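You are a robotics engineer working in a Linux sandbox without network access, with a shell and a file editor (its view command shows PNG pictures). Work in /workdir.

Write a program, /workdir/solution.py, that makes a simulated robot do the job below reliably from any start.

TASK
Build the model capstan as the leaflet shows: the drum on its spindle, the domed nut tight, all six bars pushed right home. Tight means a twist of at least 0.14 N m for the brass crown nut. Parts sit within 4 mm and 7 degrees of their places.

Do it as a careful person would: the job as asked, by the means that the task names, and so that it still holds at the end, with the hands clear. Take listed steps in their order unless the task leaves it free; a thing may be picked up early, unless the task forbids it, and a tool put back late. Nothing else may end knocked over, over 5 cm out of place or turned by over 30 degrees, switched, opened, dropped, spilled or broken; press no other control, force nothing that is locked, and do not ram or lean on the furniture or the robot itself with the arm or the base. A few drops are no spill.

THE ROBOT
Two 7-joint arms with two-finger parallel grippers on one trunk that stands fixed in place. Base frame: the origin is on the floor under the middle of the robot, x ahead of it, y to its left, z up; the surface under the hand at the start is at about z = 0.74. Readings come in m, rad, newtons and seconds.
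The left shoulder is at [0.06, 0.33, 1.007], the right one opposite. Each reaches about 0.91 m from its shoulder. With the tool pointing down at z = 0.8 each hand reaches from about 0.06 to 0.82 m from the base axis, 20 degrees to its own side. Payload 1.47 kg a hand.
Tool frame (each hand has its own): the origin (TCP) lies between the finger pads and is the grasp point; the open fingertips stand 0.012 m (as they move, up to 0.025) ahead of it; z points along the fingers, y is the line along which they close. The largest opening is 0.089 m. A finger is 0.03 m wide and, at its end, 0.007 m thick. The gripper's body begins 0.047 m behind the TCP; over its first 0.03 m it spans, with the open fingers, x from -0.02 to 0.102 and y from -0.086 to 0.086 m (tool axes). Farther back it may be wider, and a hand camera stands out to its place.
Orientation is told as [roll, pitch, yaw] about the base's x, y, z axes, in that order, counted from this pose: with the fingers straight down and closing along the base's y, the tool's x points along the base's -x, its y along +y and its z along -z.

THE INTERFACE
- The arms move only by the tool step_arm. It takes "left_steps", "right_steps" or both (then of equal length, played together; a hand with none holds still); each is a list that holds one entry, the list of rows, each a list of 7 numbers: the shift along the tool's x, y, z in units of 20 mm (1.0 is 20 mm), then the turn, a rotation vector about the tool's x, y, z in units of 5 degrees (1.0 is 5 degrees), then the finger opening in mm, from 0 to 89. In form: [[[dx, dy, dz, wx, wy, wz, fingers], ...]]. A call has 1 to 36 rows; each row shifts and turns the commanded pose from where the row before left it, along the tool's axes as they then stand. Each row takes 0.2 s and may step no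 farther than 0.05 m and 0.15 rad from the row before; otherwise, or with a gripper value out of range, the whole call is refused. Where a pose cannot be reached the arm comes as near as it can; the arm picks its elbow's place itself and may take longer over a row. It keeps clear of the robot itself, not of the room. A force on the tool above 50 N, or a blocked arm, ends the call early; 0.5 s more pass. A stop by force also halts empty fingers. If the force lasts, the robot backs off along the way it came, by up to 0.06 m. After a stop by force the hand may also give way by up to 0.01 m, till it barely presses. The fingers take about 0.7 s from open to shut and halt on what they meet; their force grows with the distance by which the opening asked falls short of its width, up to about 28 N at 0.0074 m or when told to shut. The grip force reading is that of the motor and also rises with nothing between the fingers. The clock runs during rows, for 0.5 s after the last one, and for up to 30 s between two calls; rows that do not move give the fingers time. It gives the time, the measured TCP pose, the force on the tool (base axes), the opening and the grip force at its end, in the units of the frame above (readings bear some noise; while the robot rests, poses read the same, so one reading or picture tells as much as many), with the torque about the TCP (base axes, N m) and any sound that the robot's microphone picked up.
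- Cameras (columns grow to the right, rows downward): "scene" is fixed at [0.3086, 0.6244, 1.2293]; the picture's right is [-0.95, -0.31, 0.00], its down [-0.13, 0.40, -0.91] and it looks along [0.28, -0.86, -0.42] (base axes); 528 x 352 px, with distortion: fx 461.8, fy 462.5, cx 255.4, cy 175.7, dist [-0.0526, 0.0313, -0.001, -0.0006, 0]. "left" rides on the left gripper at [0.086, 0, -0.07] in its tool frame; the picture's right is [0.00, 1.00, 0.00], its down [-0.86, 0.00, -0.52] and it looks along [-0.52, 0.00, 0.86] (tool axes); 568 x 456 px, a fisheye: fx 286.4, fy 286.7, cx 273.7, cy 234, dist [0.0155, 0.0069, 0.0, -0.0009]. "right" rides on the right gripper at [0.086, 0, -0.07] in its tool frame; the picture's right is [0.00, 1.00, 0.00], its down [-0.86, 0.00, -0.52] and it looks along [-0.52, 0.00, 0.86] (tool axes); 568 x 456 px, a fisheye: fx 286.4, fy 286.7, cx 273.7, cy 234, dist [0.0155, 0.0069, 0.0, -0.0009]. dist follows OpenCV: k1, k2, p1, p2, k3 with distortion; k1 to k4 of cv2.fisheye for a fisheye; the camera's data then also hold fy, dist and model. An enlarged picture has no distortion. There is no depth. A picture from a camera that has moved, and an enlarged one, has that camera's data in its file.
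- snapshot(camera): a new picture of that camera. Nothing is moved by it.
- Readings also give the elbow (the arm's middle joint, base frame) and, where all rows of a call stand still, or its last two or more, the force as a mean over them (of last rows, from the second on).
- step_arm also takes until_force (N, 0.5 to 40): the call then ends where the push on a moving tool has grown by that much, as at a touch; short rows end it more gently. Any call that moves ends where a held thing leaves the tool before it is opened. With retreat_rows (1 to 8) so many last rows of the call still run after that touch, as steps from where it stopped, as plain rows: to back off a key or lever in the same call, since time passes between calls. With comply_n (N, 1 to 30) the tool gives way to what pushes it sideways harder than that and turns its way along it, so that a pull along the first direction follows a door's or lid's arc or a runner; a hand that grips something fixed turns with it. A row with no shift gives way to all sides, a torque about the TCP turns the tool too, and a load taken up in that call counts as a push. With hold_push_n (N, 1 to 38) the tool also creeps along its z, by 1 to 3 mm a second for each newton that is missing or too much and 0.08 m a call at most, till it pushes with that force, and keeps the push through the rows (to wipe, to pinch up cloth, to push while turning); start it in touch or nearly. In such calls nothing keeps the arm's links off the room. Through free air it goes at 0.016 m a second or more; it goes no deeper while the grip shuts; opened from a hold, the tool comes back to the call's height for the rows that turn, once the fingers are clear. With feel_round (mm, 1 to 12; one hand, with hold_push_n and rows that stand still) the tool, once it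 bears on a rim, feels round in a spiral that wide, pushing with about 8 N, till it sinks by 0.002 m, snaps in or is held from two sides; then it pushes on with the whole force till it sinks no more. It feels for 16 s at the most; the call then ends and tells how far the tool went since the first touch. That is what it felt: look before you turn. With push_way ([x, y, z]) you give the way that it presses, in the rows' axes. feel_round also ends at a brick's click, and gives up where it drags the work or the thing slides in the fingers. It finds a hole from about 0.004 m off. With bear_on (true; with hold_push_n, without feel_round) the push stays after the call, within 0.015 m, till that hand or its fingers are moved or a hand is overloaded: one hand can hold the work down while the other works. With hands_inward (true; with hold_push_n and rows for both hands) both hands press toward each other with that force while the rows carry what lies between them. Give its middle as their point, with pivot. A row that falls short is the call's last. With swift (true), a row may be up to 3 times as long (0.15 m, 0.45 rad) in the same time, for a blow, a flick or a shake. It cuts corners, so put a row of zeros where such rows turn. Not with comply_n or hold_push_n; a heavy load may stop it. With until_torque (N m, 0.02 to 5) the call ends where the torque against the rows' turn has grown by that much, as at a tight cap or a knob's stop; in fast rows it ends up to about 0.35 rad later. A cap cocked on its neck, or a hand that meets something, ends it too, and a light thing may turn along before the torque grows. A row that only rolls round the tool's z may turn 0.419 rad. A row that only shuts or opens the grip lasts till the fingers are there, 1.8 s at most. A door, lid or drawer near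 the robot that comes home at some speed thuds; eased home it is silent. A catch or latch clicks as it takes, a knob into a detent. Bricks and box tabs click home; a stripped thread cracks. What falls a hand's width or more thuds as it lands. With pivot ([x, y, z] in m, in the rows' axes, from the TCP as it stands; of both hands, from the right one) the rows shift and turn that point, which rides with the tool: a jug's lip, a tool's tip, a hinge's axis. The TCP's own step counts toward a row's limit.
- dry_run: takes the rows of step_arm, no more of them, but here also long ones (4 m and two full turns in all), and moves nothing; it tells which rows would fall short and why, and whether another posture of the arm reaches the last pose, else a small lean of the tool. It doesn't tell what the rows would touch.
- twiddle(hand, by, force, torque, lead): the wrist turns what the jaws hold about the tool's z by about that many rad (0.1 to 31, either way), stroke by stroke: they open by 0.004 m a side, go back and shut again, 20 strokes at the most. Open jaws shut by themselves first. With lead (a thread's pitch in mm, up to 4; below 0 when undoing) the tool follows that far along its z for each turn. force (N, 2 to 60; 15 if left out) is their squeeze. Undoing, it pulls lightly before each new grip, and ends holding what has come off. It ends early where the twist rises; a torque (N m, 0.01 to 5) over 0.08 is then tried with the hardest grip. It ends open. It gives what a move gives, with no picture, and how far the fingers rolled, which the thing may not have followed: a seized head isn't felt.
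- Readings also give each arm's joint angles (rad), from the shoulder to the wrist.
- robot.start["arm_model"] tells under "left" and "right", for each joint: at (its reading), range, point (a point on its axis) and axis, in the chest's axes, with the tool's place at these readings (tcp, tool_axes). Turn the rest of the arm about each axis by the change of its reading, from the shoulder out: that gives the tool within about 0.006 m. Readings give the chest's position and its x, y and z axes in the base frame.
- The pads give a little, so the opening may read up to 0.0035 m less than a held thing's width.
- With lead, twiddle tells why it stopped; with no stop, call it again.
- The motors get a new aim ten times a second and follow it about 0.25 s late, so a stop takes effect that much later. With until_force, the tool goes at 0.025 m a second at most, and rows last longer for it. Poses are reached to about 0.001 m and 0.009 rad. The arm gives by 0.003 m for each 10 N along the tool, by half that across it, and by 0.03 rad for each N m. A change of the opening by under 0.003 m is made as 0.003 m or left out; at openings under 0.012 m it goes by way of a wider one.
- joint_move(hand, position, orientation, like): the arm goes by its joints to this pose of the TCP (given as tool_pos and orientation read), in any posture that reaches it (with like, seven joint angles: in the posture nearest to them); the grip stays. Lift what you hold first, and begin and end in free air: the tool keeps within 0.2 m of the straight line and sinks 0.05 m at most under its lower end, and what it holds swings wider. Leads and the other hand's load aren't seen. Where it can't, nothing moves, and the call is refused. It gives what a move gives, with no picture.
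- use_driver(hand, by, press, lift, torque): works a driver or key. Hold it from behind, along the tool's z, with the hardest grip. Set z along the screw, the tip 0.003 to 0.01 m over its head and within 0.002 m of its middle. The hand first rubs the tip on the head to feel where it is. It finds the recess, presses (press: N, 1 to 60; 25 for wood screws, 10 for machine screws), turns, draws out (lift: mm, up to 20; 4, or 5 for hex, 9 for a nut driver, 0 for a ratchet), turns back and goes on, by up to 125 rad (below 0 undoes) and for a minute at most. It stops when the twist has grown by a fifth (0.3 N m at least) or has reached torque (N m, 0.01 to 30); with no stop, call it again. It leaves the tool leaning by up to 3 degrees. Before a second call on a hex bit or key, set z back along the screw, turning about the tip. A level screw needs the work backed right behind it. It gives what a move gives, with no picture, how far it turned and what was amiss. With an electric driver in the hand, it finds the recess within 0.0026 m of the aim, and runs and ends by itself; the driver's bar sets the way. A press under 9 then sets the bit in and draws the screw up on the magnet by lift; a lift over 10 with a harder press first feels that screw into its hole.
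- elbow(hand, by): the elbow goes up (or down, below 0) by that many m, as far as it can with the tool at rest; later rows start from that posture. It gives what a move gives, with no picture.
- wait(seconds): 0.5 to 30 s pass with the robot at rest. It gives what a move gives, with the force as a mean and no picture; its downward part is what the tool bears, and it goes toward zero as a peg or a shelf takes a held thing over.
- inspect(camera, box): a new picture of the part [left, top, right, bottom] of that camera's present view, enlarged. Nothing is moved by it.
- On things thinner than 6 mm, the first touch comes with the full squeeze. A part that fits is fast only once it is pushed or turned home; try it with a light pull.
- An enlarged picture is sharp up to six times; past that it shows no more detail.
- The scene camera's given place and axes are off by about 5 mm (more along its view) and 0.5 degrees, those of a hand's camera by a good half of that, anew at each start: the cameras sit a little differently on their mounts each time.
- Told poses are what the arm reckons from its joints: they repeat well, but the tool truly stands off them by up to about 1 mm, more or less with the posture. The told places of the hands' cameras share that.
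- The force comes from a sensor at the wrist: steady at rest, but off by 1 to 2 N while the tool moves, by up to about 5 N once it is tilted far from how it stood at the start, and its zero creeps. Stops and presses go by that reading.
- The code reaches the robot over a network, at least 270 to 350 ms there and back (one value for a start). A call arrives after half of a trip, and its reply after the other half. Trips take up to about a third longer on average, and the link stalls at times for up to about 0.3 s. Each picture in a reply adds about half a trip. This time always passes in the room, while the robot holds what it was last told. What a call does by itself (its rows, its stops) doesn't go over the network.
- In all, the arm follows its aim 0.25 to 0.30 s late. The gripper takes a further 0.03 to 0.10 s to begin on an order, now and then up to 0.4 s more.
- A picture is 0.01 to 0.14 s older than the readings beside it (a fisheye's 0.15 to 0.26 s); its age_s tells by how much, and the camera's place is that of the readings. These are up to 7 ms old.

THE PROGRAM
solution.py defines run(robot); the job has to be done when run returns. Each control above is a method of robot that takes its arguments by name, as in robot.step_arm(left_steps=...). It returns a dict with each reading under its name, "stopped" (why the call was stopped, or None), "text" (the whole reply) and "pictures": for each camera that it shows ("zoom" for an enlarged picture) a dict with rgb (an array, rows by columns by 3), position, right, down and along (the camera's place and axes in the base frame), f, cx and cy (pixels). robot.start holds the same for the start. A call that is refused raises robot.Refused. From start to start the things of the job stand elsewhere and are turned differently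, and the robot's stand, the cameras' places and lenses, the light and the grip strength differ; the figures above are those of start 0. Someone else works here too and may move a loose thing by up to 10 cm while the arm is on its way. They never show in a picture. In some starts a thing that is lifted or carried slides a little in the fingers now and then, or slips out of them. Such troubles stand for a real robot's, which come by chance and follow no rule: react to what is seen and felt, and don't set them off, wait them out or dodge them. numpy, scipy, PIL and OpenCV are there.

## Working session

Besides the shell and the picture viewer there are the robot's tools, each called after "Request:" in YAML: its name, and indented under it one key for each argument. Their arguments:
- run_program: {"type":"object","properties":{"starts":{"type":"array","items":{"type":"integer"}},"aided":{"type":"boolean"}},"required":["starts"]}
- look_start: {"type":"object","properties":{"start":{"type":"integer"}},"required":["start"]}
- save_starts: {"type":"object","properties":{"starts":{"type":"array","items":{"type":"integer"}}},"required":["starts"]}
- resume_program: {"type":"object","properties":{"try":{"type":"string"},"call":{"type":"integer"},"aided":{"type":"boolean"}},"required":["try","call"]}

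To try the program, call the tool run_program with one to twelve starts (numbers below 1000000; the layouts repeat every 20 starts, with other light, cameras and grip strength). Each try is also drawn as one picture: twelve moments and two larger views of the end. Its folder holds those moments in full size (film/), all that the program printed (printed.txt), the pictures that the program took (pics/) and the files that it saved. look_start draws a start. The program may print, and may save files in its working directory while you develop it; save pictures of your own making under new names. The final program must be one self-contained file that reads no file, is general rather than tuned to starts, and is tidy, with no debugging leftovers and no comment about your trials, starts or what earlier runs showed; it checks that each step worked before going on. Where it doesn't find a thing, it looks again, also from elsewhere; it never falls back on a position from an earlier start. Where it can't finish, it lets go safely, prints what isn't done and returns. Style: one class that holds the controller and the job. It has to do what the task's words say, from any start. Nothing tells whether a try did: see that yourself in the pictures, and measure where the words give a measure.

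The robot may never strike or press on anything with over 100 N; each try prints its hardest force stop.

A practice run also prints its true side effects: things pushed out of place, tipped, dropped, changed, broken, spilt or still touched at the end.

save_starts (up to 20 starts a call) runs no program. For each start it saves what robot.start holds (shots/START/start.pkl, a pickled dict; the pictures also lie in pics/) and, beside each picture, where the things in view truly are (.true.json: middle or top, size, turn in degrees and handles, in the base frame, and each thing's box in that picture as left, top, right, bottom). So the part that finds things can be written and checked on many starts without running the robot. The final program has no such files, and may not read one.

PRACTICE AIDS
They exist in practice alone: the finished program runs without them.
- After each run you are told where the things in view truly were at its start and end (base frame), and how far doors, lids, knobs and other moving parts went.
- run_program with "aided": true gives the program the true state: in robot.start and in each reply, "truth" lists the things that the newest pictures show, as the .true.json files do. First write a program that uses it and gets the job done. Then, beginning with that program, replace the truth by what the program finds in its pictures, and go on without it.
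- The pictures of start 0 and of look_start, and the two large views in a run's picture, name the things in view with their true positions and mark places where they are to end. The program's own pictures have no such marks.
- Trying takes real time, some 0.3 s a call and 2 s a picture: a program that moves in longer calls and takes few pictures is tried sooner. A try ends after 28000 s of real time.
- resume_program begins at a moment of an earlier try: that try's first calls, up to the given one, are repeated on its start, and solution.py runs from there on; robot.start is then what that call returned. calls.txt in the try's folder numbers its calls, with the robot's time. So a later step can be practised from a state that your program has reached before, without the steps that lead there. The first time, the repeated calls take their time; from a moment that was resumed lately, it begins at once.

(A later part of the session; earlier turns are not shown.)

```bash
cd /workdir; sed -n 430,860p dev/ctl.py
```

```text
        rise[:10] = rise[-10:] = 0
        half = int(np.degrees(np.arcsin(0.0055 / SOCKET_MOUTH)) * 4)
        edges = np.clip(np.roll(rise, -half), 0, 0.8) ** 0.5 * np.clip(-np.roll(rise, half), 0, 0.8) ** 0.5
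        edges[:half] = edges[-half:] = 0
        score = np.bincount(np.arange(len(angles)) % 240, edges)
        score = np.convolve(np.tile(score, 3), np.ones(5) / 5, "same")[240:480]
        return angles[np.argmax(score)], score.max()

    # ---------------------------------------------------------------- finding

    def from_above(self, view, z):
        """A wide picture redrawn on the level z of the map, in colours relative to the table's."""
        pixels = self.project(view, MAP + z * UP)
        rays = (MAP + z * UP - view["eye"]) @ view["tool"][1]
        seen = self.within(view, pixels) & (rays[..., 2] > -0.45 * rays[..., 0])
        colours = self.sample(view["maps"], pixels)
        shown = colours[::4, ::4][seen[::4, ::4]]
        table = np.median(shown[shown[:, 0] >= np.median(shown[:, 0])], axis=0)
        return np.moveaxis((colours - table) * seen[..., None], -1, 0).astype(np.float32)

    @staticmethod
    def ring_mean(image, inner, outer):
        steps = np.arange(-int(outer / MAP_STEP), int(outer / MAP_STEP) + 1) * MAP_STEP
        radius = np.hypot(*np.meshgrid(steps, steps))
        kernel = ((radius >= inner) & (radius <= outer)).astype(np.float32)
        return cv2.filter2D(image, -1, kernel / kernel.sum(), borderType=cv2.BORDER_CONSTANT)

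    @staticmethod
    def peaks(score, least, spacing, most):
        """The map cells where a score peaks, best first."""
        score, cells = score.copy(), []
        while score.max() > least and len(cells) < most:
            cells.append(np.unravel_index(np.argmax(score), score.shape))
            score[np.linalg.norm(MAP - MAP[cells[-1]], axis=-1) < spacing] = least
        return cells

    def spot_base(self, view):
        """Places where a wooden deck surrounds something that is not wood."""
        light, red, yellow = self.from_above(view, SEAT)
        wood = ramp(yellow, 0.1, 0.22) * ramp(red, 0.5, 0.35) * ramp(light, -0.9, -0.6)
        score = (self.ring_mean(wood, 0.042, 0.08) - self.ring_mean(wood, 0, 0.03)
                 - 0.5 * self.ring_mean(wood, 0.12, 0.135))
        return [(at(MAP[cell], SEAT), LEVEL) for cell in self.peaks(score, 0.3, 0.06, 2)]

    def spot_drum(self, view, z):
        """Places of red patches at this height that are about as wide as the drum."""
        red = ramp(self.from_above(view, z)[1], 0.3, 0.5)
        score = self.ring_mean(red, 0, 0.026) - self.ring_mean(red, 0.033, 0.042)
        return [at(MAP[cell], TABLE) for cell in self.peaks(score, 0.3, 0.04, 3)]

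    def spot_nut(self, view):
        """Places of small round brass things."""
        _, red, yellow = self.from_above(view, TABLE + 0.009)
        brass = ramp(yellow - red, 0.15, 0.4) * ramp(yellow, 0.35, 0.6)
        score = self.ring_mean(brass, 0, 0.011) - self.ring_mean(brass, 0.019, 0.026)
        return [at(MAP[cell], TABLE) for cell in self.peaks(score, 0.25, 0.025, 5)]

    def spot_bars(self, view):
        """Poses of pale wooden strips of a bar's length and width."""
        z = TABLE + 0.017
        light, _, yellow = self.from_above(view, z)
        wood = np.clip(yellow, -0.05, 0.4) + 0.3 * np.clip(light, -0.6, 0.3)
        side = int(np.hypot(*wood.shape))
        best, yaw = np.zeros_like(wood), np.zeros_like(wood)
        for degrees in range(0, 180, 5):
            warp = cv2.getRotationMatrix2D((wood.shape[1] / 2, wood.shape[0] / 2), degrees, 1)
            warp[:, 2] += (side - np.array(wood.shape[::-1])) / 2
            piece = cv2.blur(cv2.warpAffine(wood, warp, (side, side)), (13, 3))
            ridge = piece - np.maximum(np.roll(piece, 6, 0), np.roll(piece, -6, 0))
            parts = [np.roll(ridge, shift, 1) for shift in (-20, -7, 7, 20)]
            beyond = np.maximum(np.roll(ridge, 35, 1), np.roll(ridge, -35, 1)).clip(0)
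            score = (np.mean(parts, 0) + np.min(parts, 0) - beyond) / 2
            score = cv2.warpAffine(score, warp, wood.shape[::-1], flags=cv2.INTER_LINEAR | cv2.WARP_INVERSE_MAP)
            yaw[score > best] = np.radians(90 - degrees)
            best = np.maximum(best, score)
        return [(at(MAP[cell], z), turn(yaw[cell] * UP)) for cell in self.peaks(best, 0.1, 0.03, 10)]

    def footings(self, view, place, height):
        """Where a thing may stand that was spotted by a point at this height: on the drum, deck or table."""
        top, deck = [at(self.in_line(view, place + height * UP, z + height), z) for z in (DRUM_TOP, DECK)]
        options = [(top, span(top - self.axis) < DRUM_RADIUS), (deck, self.off_deck(deck) < 0), (place, True)]
        return [foot for foot, borne in options if borne]

    def shine(self, view, nut):
        """How much the brightest spot on a nut outshines the rest: the crown nut is the polished one."""
        steps = np.linspace(-0.007, 0.007, 15)
        patch = np.stack([*np.meshgrid(steps, steps), np.full((15, 15), 0.011)], -1)
        light = self.sample(view["maps"], self.project(view, nut + patch))[..., 0]
        return np.percentile(light, 99) - np.median(light)

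    def has_ends(self, view, bar):
        """Whether a strip is seen to end where a bar does: the bar rest's rails are as wide, but run on."""
        lengths = np.outer((-1, 1), BAR_HALF + np.linspace(0.008, 0.02, 5)).ravel()
        beyond = np.array([[(x, y, 0) for x in lengths] for y in (-0.012, 0, 0.012)])
        pixels = self.project(view, bar[0] + beyond @ bar[1].T)
        left, middle, right = self.sample(view["maps"], pixels) @ WOOD
        ridge = np.median((middle - (left + right) / 2).reshape(2, -1), axis=1)
        return self.within(view, pixels).all() and ridge.max() < 0.07

    def find_base(self, hand, view):
        for guess in self.spot_base(view):
            close = self.zoom(hand, self.capstan_outline, guess, 0.025)
            for outline in (self.capstan_outline, self.disc_outline):
                pose, share, _ = self.fit([close], outline, guess, STANDING_ROUGHLY, 0.025)
                if share > 0.55:
                    return at(pose[0], SEAT), LEVEL
        return None

    def find_drum(self, hand, view):
        for place in self.spot_drum(view, TABLE + DRUM_HEIGHT):
            for foot in self.footings(view, place, DRUM_HEIGHT):
                close = self.zoom(hand, self.drum_outline, (foot, LEVEL), 0.02)
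                pose, share, _ = self.fit([close], self.drum_outline, (foot, LEVEL), STANDING_ROUGHLY, 0.02)
                if share > 0.45:
                    return at(pose[0], foot[2]), LEVEL
        for place in self.spot_drum(view, TABLE + 0.04):
            for yaw in np.arange(18) * np.pi / 9:
                middle = place + DRUM_RADIUS * UP, turn(yaw * UP) @ turn([0, FALLEN_TILT, 0])
                pose, share, _ = self.fit([view], self.fallen_outline, compose(middle, (-0.04 * UP, LEVEL)), FALLEN, 0.02)
                if share > 0.58:
                    return pose
        return None

    def find_nut(self, hand, view):
        """The polished nut; or, as a fallen one looks like any other, a nut near where it left the fingers."""
        for place in sorted(self.spot_nut(view), key=lambda place: -self.shine(view, place)):
            for foot in self.footings(view, place, NUT_HALF):
                close = self.zoom(hand, self.nut_outline, (foot, LEVEL))
                pose, share, _ = self.fit([close], self.nut_outline, (foot, LEVEL), STANDING_ROUGHLY)
                if share > 0.6 and self.shine(close, pose[0]) > 0.55:
                    return at(pose[0], foot[2]), LEVEL
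                if hand in self.last_held and span(foot - self.last_held[hand]) < 0.15:
                    pose, share = self.fit_fallen_nut(close, foot)
                    if share > 0.6 and pose[1][2, 2] < 0.5:
                        return pose[0], LEVEL
        return None

    def find_bar(self, hand, view):
        """The loose bar that shows best, of those where picks failed least often."""
        found = []
        for guess in self.spot_bars(view):
            if span(self.in_line(view, guess[0], SOCKET) - self.axis) > BAR_HOME + 0.03:
                pose, share, _ = self.fit([view], self.bar_outline, guess, LYING)
                if share > 0.83 and TABLE < pose[0][2] < DECK + 0.012 and self.has_ends(view, pose):
                    found.append((share - sum(span(pose[0] - other[0]) < 0.025 for other in self.failed), pose))
        return max(found, key=lambda bar: bar[0])[1] if found else None

    def find(self, hand, name, finder):
        """Looks for a thing from where the hand is, then from one lookout after another."""
        for lookout in [None, *LOOKOUTS[hand]]:
            if lookout:
                self.travel(hand, (at(lookout, HIGH), tool_axes(lookout[2])))
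            pose = finder(hand, self.look(hand))
            if pose is not None:
                return pose
        raise RuntimeError(f"the {name} is not in sight")

    def calibrate(self, hand, outline, pose):
        """Learns how the camera sits on the hand by looking at the drum from three sides."""
        if hand in self.calibrated:
            return pose
        views = []
        for swing in (0.6, 1.4, 2.2):
            self.travel(hand, (pose[0] + 0.135 * UP, tool_axes(self.outward(hand, pose[0]) + swing)))
            views.append(self.zoom(hand, outline, pose, 0.02))
        pose, share, error = self.fit(views, outline, pose, (0.01, 0.01, 0, 0, 0, 0), 0.02, CAMERA_PLAY)
        if share < 0.6:
            raise RuntimeError("the drum is not where it was seen")
        self.mount_error[hand] = error
        self.calibrated.add(hand)
        return pose

    def sight_base(self, hand, outline, station):
        """Measures the base from the pose station(), following it if it has been moved."""
        for _ in range(5):
            self.travel(hand, station())
            if self.unwind(hand):
                self.travel(hand, station())
            view = self.zoom(hand, outline, (self.axis, LEVEL))
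            (place, _), share, _ = self.fit([view], outline, (self.axis, LEVEL), STANDING)
            if share < 0.45 or hand not in self.calibrated:
                (place, _), share, _ = self.fit([view], outline, (self.axis, LEVEL), STANDING_ROUGHLY)
            if share < 0.45:
                self.axis = self.find(hand, "base", self.find_base)[0]
                continue
            self.axis, moved = at(place, SEAT), span(place - self.axis)
            if moved < 0.008:
                return view
        raise RuntimeError("the base cannot be made out")

    def sight_held(self, hand, spread, least, *pieces):
        """Measures how a thing now sits in the fingers, by these pieces of its outline."""
        guess = self.held(hand)
        view = self.zoom(hand, lambda eye: np.hstack([piece(eye) for piece in pieces]), guess, 0.01)
        pose, share = self.fit_tilted(view, pieces, guess, spread, least + 0.15)
        if share < least:
            raise RuntimeError("it is not clear how the part sits in the fingers")
        self.in_hand[hand] = compose(invert(self.pose(hand)), pose)

    def view_deck(self, hand):
        return self.zoom(hand, lambda eye: self.turned(eye, [(0.125, SOCKET - SEAT)], RED), (self.axis, LEVEL))

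    def plank_angle(self, view):
        """The direction of the seams in the deck."""
        steps = np.arange(-0.075, 0.075, 0.0005)
        patch = np.stack([*np.meshgrid(steps, steps), np.full((len(steps),) * 2, DECK - SEAT)], -1)
        light = self.sample(view["maps"], self.project(view, self.axis + patch))[..., 0]
        slope = cv2.Sobel(light, -1, 1, 0) + 1j * cv2.Sobel(light, -1, 0, 1)
        radius = np.hypot(patch[..., 0], patch[..., 1])
        slope = slope[(radius > 0.05) & (radius < 0.075)]
        return np.angle(np.sum(slope ** 2 / (np.abs(slope) ** 2 + 0.3))) / 2 + np.pi / 2

    def survey_bars(self):
        """Looks down on the capstan. Lists each filled socket's angle, and how far out and aside its bar sits."""
        def station():
            yaw = self.outward(RIGHT, self.axis) + 1.65
            return at(self.axis + 0.06 * heading(yaw), 0.96), tool_axes(yaw, 0.3)

        self.sight_base(RIGHT, self.top_outline, station)
        view = self.view_deck(RIGHT)
        angles = np.radians(np.arange(0, 360, 0.5))
        spokes = np.array([ring(radius, SOCKET, angles) for radius in np.linspace(0.095, 0.115, 8)])
        wood = (self.sample(view["maps"], self.project(view, at(self.axis, 0) + spokes)) @ WOOD).mean(0)
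        ridge = np.clip(wood - np.maximum(np.roll(wood, 11), np.roll(wood, -11)), 0, 0.3)
        score = sum(np.roll(ridge, shift) for shift in range(-4, 5)).reshape(6, -1).sum(0)
        seen = []
        for angle in angles[np.argmax(score)] + SIXTH * np.arange(6):
            guess = self.bar_pose(angle, BAR_HOME, DROOP)
            (place, axes), share, _ = self.fit([view], self.bar_end_outline, guess, IN_SOCKET, 0.008)
            if share > 0.48 and abs(axes[:, 1] @ (place - self.axis)) < 0.004:
                seen.append((angle, place, axes[:, 0], share))
        if not seen:
            self.planks = self.plank_angle(view)
        lever = BAR_HOME - PIVOT if len(seen) == 6 else 0  # the bars' roots tell best, but only as a mean
        drum = np.angle(sum(share ** 4 * np.exp(6j * bearing(self.axis - place - lever * along))
                            for _, place, along, share in seen)) / 6
        bars = []
        for angle, place, _, share in seen:
            angle += wrap(drum - angle, SIXTH)
            inward, aside, _ = compose(invert(self.bar_pose(angle, BAR_HOME)), (place, LEVEL))[0]
            bars.append((angle, -inward if share > 0.85 else min(-inward, LOOSE), aside))
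        return bars

    # ---------------------------------------------------------------- motion

    def read(self, reply):
        self.now.update(reply)
        return reply

    def pose(self, hand):
        roll, pitch, yaw = self.now[hand + "_orientation"]
        return np.array(self.now[hand + "_tool_pos"]), tool_axes(yaw, pitch, roll)

    def off_by(self, hand, pose):
        return apart(self.pose(hand), pose)

    @staticmethod
    def outward(hand, point):
        return bearing(point - SHOULDER[hand])

    def reachable(self, hand, pose):
        """A pose of the hand, brought toward the shoulder if the arm is too short for it."""
        wrist = pose[0] - WRIST * pose[1][:, 2] - SHOULDER[hand]
        beyond = span(wrist) - np.sqrt(ARM ** 2 - wrist[2] ** 2)
        return pose[0] - max(0, beyond) * heading(bearing(wrist)), pose[1]

    def swing(self, hand, pose):
        """The hand's yaw from the arm's own direction. The wrist cannot pass through zero."""
        return (bearing(-pose[1][:, 0]) - self.outward(hand, pose[0])) % (2 * np.pi)

    def follow(self, hand, poses, **feel):
        """Steps through poses. Returns why a feeling move stopped, or None if it ran to its end."""
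        for first in range(0, len(poses), 36):
            rows = []
            for pose in poses[first:first + 36]:
                shift, spin = compose(invert(self.aim[hand]), pose)
                rows.append([*(shift / 0.02).tolist(), *(np.degrees(turn_between(LEVEL, spin)) / 5).tolist(),
                             float(self.opening[hand])])
                self.aim[hand] = pose
            reply = self.read(self.robot.step_arm(**{hand + "_steps": [rows]}, **feel))
            astray = self.off_by(hand, self.aim[hand]) > 0.004
            if reply["stopped"] or astray or "hold_push_n" in feel:
                self.aim[hand] = self.pose(hand)
            if hand in self.in_hand:
                self.last_held[hand] = self.held(hand)[0]
                if self.now[hand + "_width"] < 0.004:
                    del self.in_hand[hand]
                    raise RuntimeError("the part slipped out of the fingers")
            if feel and (reply["stopped"] or "hold_push_n" in feel):
                return reply["stopped"]
            if reply["stopped"] or astray:
                raise RuntimeError(reply["stopped"] or f"the {hand} hand did not get where it was sent")
        return None

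    @staticmethod
    def line(start, end, step, eased=True):
        spin = turn_between(start[1], end[1])
        count = int(max(np.linalg.norm(end[0] - start[0]) / step, np.linalg.norm(spin) / 0.09)) + 1
        shares = np.arange(1, count + 1) / count
        if eased:
            shares = (1 - np.cos(np.pi * shares)) / 2
        return [(start[0] + share * (end[0] - start[0]), start[1] @ turn(share * spin)) for share in shares]

    def go(self, hand, *way, step=0.012):
        way = [self.aim[hand], *way]
        self.follow(hand, [pose for leg in zip(way, way[1:]) for pose in self.line(*leg, step)] + way[-1:])

    def settle(self, hand, pose):
        """Goes to a pose in free air and takes out what the arm is still off."""
        self.go(hand, pose)
        for _ in range(3):
            if self.off_by(hand, pose) > 0.00035:
                self.aim[hand] = self.pose(hand)
                self.go(hand, pose)

    def touch(self, hand, pose, force, step=0.004):
        """Moves toward a pose till something pushes back. Returns whether it did."""
        return bool(self.follow(hand, self.line(self.aim[hand], pose, step, eased=False), until_force=force))

    def travel(self, hand, pose):
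        """Goes up, across on the robot's side of the table, away from the leaflets, and down."""
        start = self.aim[hand]
        clear = CLEAR + self.hanging[hand] * (hand in self.in_hand)
        ends = [at(end[0], max(end[0][2], clear)) for end in (start, pose)]
        near, far = sorted(ends, key=lambda end: end[0])
        corner = (near + far) / 2
        if span(far - near) > 0.12:
            corner = np.array([near[0], far[1], max(near[2], far[2])])
        before, after = [self.swing(hand, end) + self.outward(hand, end[0]) for end in (start, pose)]
        way = [(ends[0], start[1]), (corner, start[1] @ turn((before - after) / 2 * UP)), (ends[1], pose[1]), pose]
        self.go(hand, *[self.reachable(hand, stop) for stop in way], step=0.018 if hand in self.in_hand else 0.028)

    def fingers(self, hand, opening):
        self.opening[hand] = opening
        self.follow(hand, [self.aim[hand]] * 3)
        return self.now[hand + "_width"]

    def park(self, hand):
        self.aim[hand] = self.pose(hand)
        self.travel(hand, (at(PARKING[hand], HIGH), tool_axes(PARKING[hand][2])))

    def take_posture(self, hand):
        """Brings an arm to its first lookout with the wrist wound the way that the job needs."""
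        x, y, yaw = LOOKOUTS[hand][0]
        self.read(self.robot.joint_move(hand=hand, position=[x, y, HIGH], orientation=[0.0, 0.0, yaw],
                                        like=POSTURE[hand]))
        self.aim[hand] = self.pose(hand)
        return self.off_by(hand, (at((x, y), HIGH), tool_axes(yaw))) < 0.01

    def unwind(self, hand):
        """Takes the first posture again if the shoulder has wound round, which shifts the hand off its told pose."""
        if abs(self.now[hand + "_joint angles"][2]) < WOUND * (3 if hand in self.in_hand else 1):
            return False
        self.travel(hand, (at(LOOKOUTS[hand][0], HIGH), tool_axes(LOOKOUTS[hand][0][2])))
        return self.take_posture(hand)

    # ---------------------------------------------------------------- handling

    def held(self, hand):
        return compose(self.pose(hand), self.in_hand[hand])

    def holding_at(self, hand, pose):
        """The pose of the hand that puts what it holds at this pose."""
        return compose(pose, invert(self.in_hand[hand]))

    def leaned(self, hand, place, axes):
        """A pose of the hand, with the wrist leaned toward the shoulder as far as reach demands."""
        beyond = span(place - WRIST * axes[:, 2] - SHOULDER[hand]) - REACH
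        sideways = heading(self.outward(hand, place) - np.pi / 2)
        return place, turn(np.arcsin(np.clip(beyond / WRIST, 0, 0.7)) * sideways) @ axes

    def off_deck(self, points):
        """How far points lie outside the deck's square."""
        return np.abs((points - self.axis) @ turn(self.planks * UP))[..., :2].max(-1) - DECK_HALF

    def room(self, pose, opening):
        """How far the fingers and the gripper's body would be from the model."""
        half = opening / 2000
        fingers = [(x, side * (half + out), z) for x in (-0.015, 0, 0.015) for side in (-1, 1)
                   for out, z in ((0, 0.025), (0.008, 0.025), (0.015, 0), (0.035, -0.02), (0.042, -0.047))]
        body = [(x, y, -0.047) for x in (-0.02, 0.02, 0.06, 0.105) for y in np.linspace(-0.05, 0.05, 5)]
        points = pose[0] + np.array(fingers + body) @ pose[1].T
        out, z = np.linalg.norm((points - self.axis)[:, :2], axis=1), points[:, 2]
        return np.min([np.maximum(self.off_deck(points), z - DECK), np.maximum(out - self.radius, z - SOCKET - 0.008),
                       np.maximum(out - DRUM_RADIUS, z - SPINDLE_TIP)])

    def hover(self, pose, opening, least):
        """A pose drawn back along the fingers, by at least so much, till the hand is clear of the model."""
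        poses = [compose(pose, (-back * UP, LEVEL)) for back in np.arange(least, 0.17, 0.01)]
        return max(poses, key=lambda pose: min(self.room(pose, opening), 0.005))

    def times_failed(self, pose):
        return sum(apart(pose, other) < 0.007 for other in self.failed)

    def roomiest(self, grasps, opening):
        """Of the poses that failed least often, the first that leaves the hand room, or the most room."""
        return max(grasps, key=lambda pose: (-self.times_failed(pose), min(self.room(pose, opening), 0.015)))

    def drum_grasp(self, drum):
        """The hand leans back by as much as it will need to reach over the spindle."""
        place = drum[0] + (DRUM_HEIGHT - 0.01) * UP
        lean = np.clip((span(self.axis - SHOULDER[LEFT]) - 0.63) / 0.2, 0.5, 0.85)
        yaws = self.outward(LEFT, place) + np.arange(0.55, 2.5, 0.2)
        return self.roomiest([self.leaned(LEFT, place, tool_axes(yaw, -lean)) for yaw in yaws], 89)

    def fallen_grasp(self, drum):
        """From above, across the fallen drum's head or else from end to end."""
        grasps = []
        for quarter, height in ((0, 0.058), (2, 0.058), (1, 0.038), (3, 0.038)):
            place, yaw = drum[0] + drum[1] @ (-0.01, 0, height), bearing(drum[1][:, 2]) + quarter * np.pi / 2
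            if abs(wrap(yaw - self.outward(LEFT, place))) > LEAST_SWING:
                grasps.append(self.leaned(LEFT, place, tool_axes(yaw)))
        return self.roomiest(grasps, 89)

    def nut_grasp(self, nut):
        """Across the nut's knurl, with its dome up, down or along the fingers' width."""
        outward, dome = self.outward(RIGHT, nut[0]), nut[1][:, 2]
        swings = sorted(np.linspace(LEAST_SWING, 2 * np.pi - LEAST_SWING, 110), key=lambda swing: abs(swing - 1.2))
        across = [abs(np.cross(heading(outward + swing), dome)[2]) for swing in swings]
        yaws = outward + np.array(swings)[np.array(across) < min(across) + 0.1]
        return self.roomiest([self.leaned(RIGHT, nut[0] + 0.0275 * UP + shift * heading(yaw), tool_axes(yaw))
                              for shift in (0, 0.008, -0.008) for yaw in yaws], 45)

    def bar_grasp(self, bar):
        """At the bar's middle or else, with the very fingertips, toward either end."""
        first = self.outward(RIGHT, bar[0]) + LEAST_SWING
        grasps = []
        for yaw in np.arange((bearing(bar[1][:, 0]) - first) % np.pi, 2 * (np.pi - LEAST_SWING), np.pi) + first:
            for shift, depth in ((0, 0.015), (-0.018, 0.02), (0.018, 0.02)):
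                place, axes = self.leaned(RIGHT, bar[0] + shift * heading(yaw), tool_axes(yaw))
                grasps.append((place - max(depth, TABLE + 0.0275 - place[2]) * axes[:, 2], axes))
```

```bash
cd /workdir; sed -n 860,1270p dev/ctl.py
```

```text
                grasps.append((place - max(depth, TABLE + 0.0275 - place[2]) * axes[:, 2], axes))
        return self.roomiest(grasps, BAR_OPENING)

    def straddle(self, hand, pose, opening):
        """Comes in along the open fingers from a little way off."""
        self.opening[hand] = opening
        start = self.hover(pose, opening, 0.03)
        if np.linalg.norm(turn_between(self.aim[hand][1], start[1])) > 0.3:
            self.travel(hand, start)
        self.settle(hand, start)
        if self.touch(hand, pose, 6):
            raise RuntimeError("the fingers met something on their way in")

    def shut(self, hand, width):
        if abs(self.fingers(hand, 0) - width) > 0.004:
            raise RuntimeError("the fingers did not shut on the part")

    def grip(self, hand, pose, opening, width):
        self.straddle(hand, pose, opening)
        self.shut(hand, width)

    def close_up(self, hand, outline, pose, spread, grasp, least):
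        """Measures a thing from just over the place where it is to be gripped. Returns pose, share and view."""
        self.opening[hand], back = (89, 0.07) if hand == LEFT else (50, 0.05)
        self.travel(hand, self.hover(grasp(pose), self.opening[hand], back))
        view = self.zoom(hand, outline, pose, 0.025)
        pose, share, _ = self.fit([view], outline, pose, spread)
        if share < least:
            raise RuntimeError("the part is no longer where it was seen")
        return pose, share, view

    def pick(self, hand, pose, grasp, opening, width):
        """Grips the thing at this pose and notes how it sits in the fingers."""
        self.failed.append(grasp)
        self.grip(hand, grasp, opening, width)
        self.failed.pop()
        place, axes = compose(invert(self.pose(hand)), pose)
        tilt = np.arctan2(-axes[0, 2], -axes[2, 2])
        self.in_hand[hand] = place * (1, 0, 1), turn([0, tilt, 0]) @ FINGERS_DOWN
        self.picked_at[hand] = self.held(hand)
        self.stand.setdefault(hand, pose[0])
        self.hanging[hand] = np.linalg.norm(place) - 0.02

    def let_go(self, hand):
        """Opens the fingers a little and draws them back."""
        self.in_hand.pop(hand, None)
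        if self.opening[hand] == 0:
            self.fingers(hand, min(89, 1000 * self.now[hand + "_width"] + 16))
        if self.aim[hand][0][2] < CLEAR:
            place, axes = compose(self.aim[hand], (-0.03 * UP, LEVEL))
            self.go(hand, (place, axes), self.reachable(hand, (at(place, max(place[2], CLEAR)), axes)))
        self.opening[hand] = 89

    def put_back(self, hand):
        """Sets what the hand holds down where it was picked up, and lets go."""
        if hand in self.in_hand:
            place, axes = self.picked_at[hand]
            self.travel(hand, self.holding_at(hand, (place + 0.03 * UP, axes)))
            self.touch(hand, self.holding_at(hand, (place - 0.005 * UP, axes)), 3)
        self.let_go(hand)

    def lower_on_spindle(self, hand, yaw, seat, slack):
        """Lowers the held drum or nut over the spindle, feeling for the way. Returns whether it went on."""
        def over(z):
            return self.holding_at(hand, (at(self.axis, z), turn(yaw * UP)))

        self.settle(hand, over(SPINDLE_TIP + 0.01))
        for _ in range(8):
            place, axes = self.aim[hand]
            self.touch(hand, (at(place, over(seat - 0.008)[0][2]), axes), 5, 0.003)
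            if self.held(hand)[0][2] < seat + slack:
                return True
            if place[2] - self.aim[hand][0][2] < 0.0015:
                self.follow(hand, [self.aim[hand]] * 5, hold_push_n=6, feel_round=3, push_way=(axes.T @ -UP).tolist())
        place, axes = self.aim[hand]
        self.go(hand, (at(place, over(SPINDLE_TIP + 0.02)[0][2]), axes))
        return False

    # ---------------------------------------------------------------- the job
    # Each step looks at the model, returns True if its part is built, and else does what comes next.

    def mount_drum(self):
        self.axis = self.find(LEFT, "base", self.find_base)[0]
        if self.planks is None:
            self.planks = self.plank_angle(self.view_deck(LEFT))
        if self.drum_is_seated():
            self.park(LEFT)
            return True
        drum = self.find(LEFT, "drum", self.find_drum)
        if drum[1][2, 2] < 0.5:
            self.right_drum(drum)
            return False
        drum = self.calibrate(LEFT, self.drum_outline, drum)
        drum = self.close_up(LEFT, self.drum_outline, drum, STANDING, self.drum_grasp, 0.45)[0]
        self.pick(LEFT, drum, self.drum_grasp(drum), 89, 2 * DRUM_RADIUS)

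        def yaw():
            return self.outward(LEFT, self.axis) + 0.55

        def station():
            return self.holding_at(LEFT, (at(self.axis, SPINDLE_TIP + 0.022), turn(yaw() * UP)))

        for _ in range(4):
            self.sight_base(LEFT, self.disc_outline, station)
            self.sight_held(LEFT, (0.005, 0.001, 0.005, 0.01, 0.1, 0), 0.4, self.drum_outline)
            if self.lower_on_spindle(LEFT, yaw(), SEAT, 0.015):
                self.let_go(LEFT)
                return False
        raise RuntimeError("the drum does not go onto the spindle")

    def right_drum(self, drum):
        """Stands a fallen drum up about where it stood; unless its head points at the robot, first lays it so."""
        drum = self.close_up(LEFT, self.fallen_outline, drum, FALLEN, self.fallen_grasp, 0.4)[0]
        aside = self.stand.get(LEFT, drum[0]) - self.axis
        stand = at(self.axis + max(span(aside), 0.19) * heading(bearing(aside)), TABLE)
        grasp = compose(drum, ((-0.006, 0, DRUM_HEIGHT - 0.01), tool_axes(0, -0.85)))
        sweep = wrap(np.pi - bearing(drum[1][:, 2]))
        if abs(sweep) < 0.6 and self.room(grasp, 89) > 0.005 and not self.times_failed(grasp):
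            self.pick(LEFT, drum, grasp, 89, 2 * DRUM_RADIUS)
            self.picked_at[LEFT] = stand, turn((self.outward(LEFT, stand) + 0.55) * UP)
        else:
            grasp = self.fallen_grasp(drum)
            width = 2 * DRUM_RADIUS if abs(grasp[1][:, 1] @ drum[1][:, 2]) < 0.5 else DRUM_HEIGHT
            self.pick(LEFT, (at(grasp[0], TABLE), LEVEL), grasp, 89, width)
            self.picked_at[LEFT] = stand, turn(sweep * UP) @ self.picked_at[LEFT][1]
        self.put_back(LEFT)
        self.unwind(LEFT)

    def drum_is_seated(self):
        guess = self.axis, LEVEL
        view = self.zoom(LEFT, self.capstan_outline, guess)
        return self.fit([view], self.capstan_outline, guess, STANDING_ROUGHLY)[1] > 0.55

    def draw_near(self, nut_on):
        """Slides the base toward the right shoulder if the upright hand would not reach over it."""
        if span(self.axis - SHOULDER[RIGHT]) < REACH + 0.004:
            return False
        top, width = (NUT_TIGHT + 0.025, NUT_WIDTH) if nut_on else (DRUM_TOP - 0.004, 2 * DRUM_RADIUS)

        def grasp():
            pitch = (span(self.axis - SHOULDER[RIGHT]) - REACH) / 0.2 + 0.1
            return at(self.axis, top), tool_axes(self.outward(RIGHT, self.axis) + 0.45, -pitch)

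        self.sight_base(RIGHT, self.capstan_outline, lambda: compose(grasp(), (-0.07 * UP, LEVEL)))
        place, axes = grasp()
        self.grip(RIGHT, (place, axes), 89, width)
        pull = (REACH - 0.002 - span(self.axis - SHOULDER[RIGHT])) * heading(self.outward(RIGHT, self.axis))
        self.go(RIGHT, (place + pull, axes), step=0.004)
        self.axis = self.axis + pull
        self.let_go(RIGHT)
        return True

    def side_station(self):
        """A pose from which the fingers, even when shut, hide little of the drum."""
        yaw = self.outward(RIGHT, self.axis) + 1.4
        return at(self.axis - 0.035 * heading(yaw) + 0.075 * heading(yaw + np.pi / 2), CLEAR), tool_axes(yaw)

    def top_station(self):
        """A pose from which the drum's top shows between the open fingers."""
        return at(self.axis, CLEAR + 0.01), tool_axes(self.outward(RIGHT, self.axis) + 1.2)

    def nut_height(self):
        """The height of the nut's underside on the spindle, or None if it is not there."""
        self.sight_base(RIGHT, self.capstan_outline, self.top_station)
        guess = at(self.axis, NUT_TIGHT + 0.003), LEVEL
        view = self.zoom(RIGHT, self.nut_outline, guess, 0.008)
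        pose, share, _ = self.fit([view], self.dome_outline, guess, (0.0002, 0.0002, 0.005, 0, 0, 0), 0.008)
        return pose[0][2] if share > 0.16 else None

    def mount_nut(self):
        if RIGHT not in self.calibrated:
            self.sight_base(RIGHT, self.capstan_outline, self.top_station)
            self.draw_near(False)
            self.axis = self.calibrate(RIGHT, self.capstan_outline, (self.axis, LEVEL))[0]
        height = self.nut_height()
        if height is not None and self.nut_stopped and height < NUT_TIGHT + 0.0015:
            return True
        if self.draw_near(height is not None):
            return False
        if height is None:
            self.place_nut()
        else:
            self.turn_nut(height)
        return False

    def place_nut(self):
        self.nut_stopped = False
        nut = self.find(RIGHT, "crown nut", self.find_nut)
        nut, share, view = self.close_up(RIGHT, self.nut_outline, nut, STANDING, self.nut_grasp, 0.2)
        if RIGHT in self.last_held:
            nut, share = self.fit_fallen_nut(view, nut[0])
        if share < 0.5:
            raise RuntimeError("the nut is no longer where it was seen")
        self.pick(RIGHT, (nut[0], LEVEL), self.nut_grasp(nut), 45, NUT_WIDTH)
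        if nut[1][2, 2] < 0.5:
            self.roll_nut(2 if nut[1][2, 2] < -0.5 else 1)
            return

        def yaw():
            return self.outward(RIGHT, self.axis) + 1.2

        def station():
            return self.holding_at(RIGHT, (at(self.axis, SPINDLE_TIP + 0.02), turn(yaw() * UP)))

        for _ in range(4):
            self.sight_base(RIGHT, self.capstan_outline, station)
            self.sight_held(RIGHT, (0.001, 0.001, 0.002, 0, 0, 0), 0.15, self.nut_outline)
            if self.lower_on_spindle(RIGHT, yaw(), SPINDLE_TIP - 0.004, 0.002):
                self.let_go(RIGHT)
                return
        raise RuntimeError("the nut does not go onto the thread")

    def roll_nut(self, quarters):
        """Sets the fallen nut down about where it first stood and tips it from its dome to its side to its base.

        The wrist leans only to the left or back; on the right, the elbow would sink toward the furniture.
        """
        stand, raised, lowered = self.stand[RIGHT], 1.0, (-0.57, -0.1)

        def grasp(site, pitch, lift=0.0):
            return compose(site, compose(((0.015 + lift) * UP, tool_axes(0, pitch)), ((0.002, 0, -0.019), LEVEL)))

        def ease(site):
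            """The hand's margin to the model, the arm's reach, the trunk and the other hand."""
            poses = [compose(grasp(site, pitch), (-back * UP, LEVEL))
                     for pitch in (raised, *lowered) for back in np.linspace(0, WRIST, 5)]
            return min(min(0.015, self.room(pose, 45), REACH - span(pose[0] - SHOULDER[RIGHT]),
                           pose[0][0] - 0.2, span(pose[0] - PARKING[LEFT]) - 0.19) for pose in poses)

        feet = [stand + shift * heading(bearing(stand - self.axis)) for shift in (0, 0.02, 0.04)]
        site = max([(foot, turn((self.outward(RIGHT, foot) + swing) * UP))
                    for foot in feet for swing in (1.7, 2.0, 1.4, 2.3, 1.1, 2.6, 0.8, 2.9)], key=ease)
        self.picked_at[RIGHT] = site
        self.put_back(RIGHT)
        self.opening[RIGHT] = 40
        self.travel(RIGHT, grasp(site, raised, 0.025))
        for pitch in lowered[-quarters:]:
            self.go(RIGHT, grasp(site, raised, 0.004))
            self.touch(RIGHT, grasp(site, raised), 4)
            self.shut(RIGHT, NUT_WIDTH)
            self.go(RIGHT, grasp(site, raised, 0.01), grasp(site, pitch, 0.01))
            self.touch(RIGHT, grasp(site, pitch, -0.008), 2, 0.001)
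            self.fingers(RIGHT, 34)
            self.go(RIGHT, grasp(site, pitch, 0.004))
        self.let_go(RIGHT)

    def turn_nut(self, height):
        """Runs the nut down; one that has jammed high up on the thread is first backed off."""
        pose = at(self.axis, height + 0.0265), tool_axes(self.outward(RIGHT, self.axis) + 1.2)
        self.opening[RIGHT] = 45
        self.travel(RIGHT, compose(pose, (-0.03 * UP, LEVEL)))
        self.grip(RIGHT, pose, 45, NUT_WIDTH)
        way = -0.3 if self.nut_stopped else 1.0
        reply = self.read(self.robot.twiddle(hand=RIGHT, by=20 * way, lead=float(np.sign(way)), torque=NUT_TWIST))
        self.nut_stopped = way > 0 and "torque" in (reply["stopped"] or "")
        self.aim[RIGHT] = self.pose(RIGHT)
        self.let_go(RIGHT)

    def bar_pose(self, angle, radius, droop=0.0):
        """A bar that points at the drum's axis along heading(angle), with its middle this far out."""
        place = at(self.axis - radius * heading(angle), SOCKET - droop * (radius - PIVOT))
        return place, turn(angle * UP) @ turn([0, -droop, 0])

    def mount_bars(self):
        bars = self.survey_bars()
        taken = [angle for angle, _, _ in bars]
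        self.radius = BAR_HOME + BAR_HALF if bars else DRUM_RADIUS
        if len(bars) == 6 and abs(wrap(taken[0] - self.planks, SIXTH)) < 0.1:
            return self.finish_bars(bars)
        if self.draw_near(True):
            return False
        first = self.outward(RIGHT, self.axis) + LEAST_SWING
        aligned = first + (self.planks - first) % SIXTH
        in_the_way = [angle for angle in taken if 0.1 < wrap(angle - first) < SIXTH + 0.12]
        if len(bars) == 6:
            self.turn_drum(self.grip_mounted_bar(aligned + wrap(taken[0] - aligned, SIXTH)), aligned)
        elif in_the_way:
            self.turn_drum(self.grip_mounted_bar(in_the_way[0]), first)
        else:
            self.fetch_bar()
            self.turn_drum(self.insert_bar(taken), aligned if len(bars) == 5 else first)
        self.let_go(RIGHT)
        return False

    def finish_bars(self, bars):
        """Turning the drum shakes the bars in their sockets: sees to one that has crept out or aside."""
        crept = [angle for angle, out, _ in bars if out > (LOOSE if among(angle, self.pushed) else CREPT)]
        askew = [angle for angle, _, aside in bars if abs(aside) > ASKEW and not among(angle, self.straightened)]
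        if crept:
            self.pushed.append(crept[0])
            self.straightened = []
            self.grip_mounted_bar(crept[0])
        elif askew:
            self.straightened.append(askew[0])
            self.straddle(RIGHT, self.hover_over_bar(askew[0], 0.082), 30)
            for opening in (21, 17, 1000 * BAR_WIDTH + 2.3, 30):
                self.fingers(RIGHT, opening)
        else:
            return True
        self.let_go(RIGHT)
        return False

    def hover_over_bar(self, angle, radius):
        """Goes to just over a mounted bar, in line with its socket, and returns the pose that grips it there.

        Over the far bars the hand leans so that the wrist stays above the drum, within reach.
        """
        near = abs(wrap(angle - self.outward(RIGHT, self.axis))) < np.pi / 2
        axes = tool_axes(angle + np.pi) if near else tool_axes(angle, radius / WRIST)
        place = self.bar_pose(angle, radius, DROOP)[0]
        self.opening[RIGHT] = 30
        self.travel(RIGHT, (place - 0.045 * axes[:, 2], axes))
        return place - 0.015 * axes[:, 2], axes

    def grip_mounted_bar(self, angle):
        """Grips a bar in the drum and pushes it home. It is first eased back and lifted level, or it may jam."""
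        self.grip(RIGHT, self.hover_over_bar(angle, BAR_HOME), 30, BAR_WIDTH)
        hold = compose(invert(self.bar_pose(angle, BAR_HOME, DROOP)), self.aim[RIGHT])
        self.go(RIGHT, compose(self.bar_pose(angle, BAR_HOME + 0.003), hold), step=0.002)
        self.push_home(angle)
        return angle

    def fetch_bar(self):
        bar = self.find(RIGHT, "next bar", self.find_bar)
        bar, share, view = self.close_up(RIGHT, self.bar_outline, bar, LYING, self.bar_grasp, 0.42)
        if share < 0.75:  # it may lean on a rail of the rest
            leaning = self.in_line(view, bar[0], TABLE + 0.014), bar[1]
            bar, share = self.fit_tilted(view, self.bar_outline, leaning, LEANING, 0.85)
        if share < (0.6 if self.has_ends(view, bar) else 0.85):
            raise RuntimeError("what looked like a bar is none")
        self.pick(RIGHT, bar, self.bar_grasp(bar), BAR_OPENING, BAR_WIDTH)

    def insert_bar(self, taken):
        """Pushes the held bar home in a free socket. Returns the angle at which it went in."""
        for lift in (0.0015, 0.0024, 0.0006, 0.0015, -0.0003, 0.0033):
            view = self.sight_base(RIGHT, self.capstan_outline, self.side_station)
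            angle, plain = self.socket_angle(view, self.axis)
            last = self.outward(RIGHT, self.axis) + LEAST_SWING + SIXTH + 0.12
            angle = last - (last - angle) % SIXTH
            if plain < 0.3 or among(angle, taken):
                raise RuntimeError("no free socket faces the hand")

            def along(radius):
                place, axes = self.bar_pose(angle, radius)
                return self.holding_at(RIGHT, (place + lift * UP, axes))

            self.travel(RIGHT, along(0.122))
            self.sight_held(RIGHT, (0.005, 0.0005, 0.004, 0, 0.1, 0.005), 0.4, self.bar_end_outline, self.bar_tip_outline)
            self.settle(RIGHT, along(0.092))
            self.touch(RIGHT, along(BAR_HOME - 0.004), 3.5, 0.002)
            if span(self.held(RIGHT)[0] - self.axis) < BAR_HOME + 0.003:
                self.axis = at(self.held(RIGHT)[0] + BAR_HOME * heading(angle), SEAT)
                del self.in_hand[RIGHT]
                return angle
            self.go(RIGHT, along(0.1), step=0.004)
        raise RuntimeError("the bar does not go into the socket")

    def push_home(self, angle):
        place, axes = self.aim[RIGHT]
        if not self.touch(RIGHT, (place + 0.02 * heading(angle), axes), 3.5, 0.001):
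            raise RuntimeError("the bar met no stop in its socket")

    def turn_drum(self, angle, goal):
        """Turns the drum by the gripped bar, a little past the goal and back to take out the play."""
        sweep = wrap(goal - angle)
        place, axes = self.aim[RIGHT]
        arm = place - self.axis - 0.0007 * heading(angle)
        past = sweep + 0.04 * np.sign(sweep)
        steps = [*(past * (1 - np.cos(np.linspace(0, np.pi, 33))) / 2), (past + sweep) / 2, sweep, sweep]
        self.follow(RIGHT, [(self.axis + turn(step * UP) @ arm, turn(step * UP) @ axes) for step in steps])
        self.pushed, self.straightened = [], []
        self.push_home(angle + sweep)

    def attempt(self, hand, name, step, rounds):
        """Repeats a step till it finds its part built, setting down what it holds after each mishap."""
        for _ in range(rounds):
            try:
                if step():
                    return True
            except (RuntimeError, self.robot.Refused) as problem:
                print(f"{name}: {problem}")
                self.recover(hand)
        return False

    def recover(self, hand):
        for action in (self.put_back, self.let_go):
            try:
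                self.aim[hand] = self.pose(hand)
                action(hand)
                self.unwind(hand)
                return
            except (RuntimeError, self.robot.Refused) as problem:
                print(f"letting go: {problem}")

    def build(self):
        steps = [(RIGHT, "right arm ready", lambda: self.take_posture(RIGHT), 2),
                 (LEFT, "left arm ready", lambda: self.take_posture(LEFT), 2),
                 (LEFT, "drum on the spindle", self.mount_drum, 12),
                 (RIGHT, "nut tight", self.mount_nut, 18),
                 (RIGHT, "six bars home", self.mount_bars, 32)]
        while steps and self.attempt(*steps[0]):
            steps.pop(0)
        for hand in SHOULDER:
            self.attempt(hand, "hand clear", lambda: self.park(hand) or True, 2)
        print("not done: " + ", ".join(step[1] for step in steps) if steps else "the capstan is built")


def run(robot):
    CapstanBuilder(robot).build()
```

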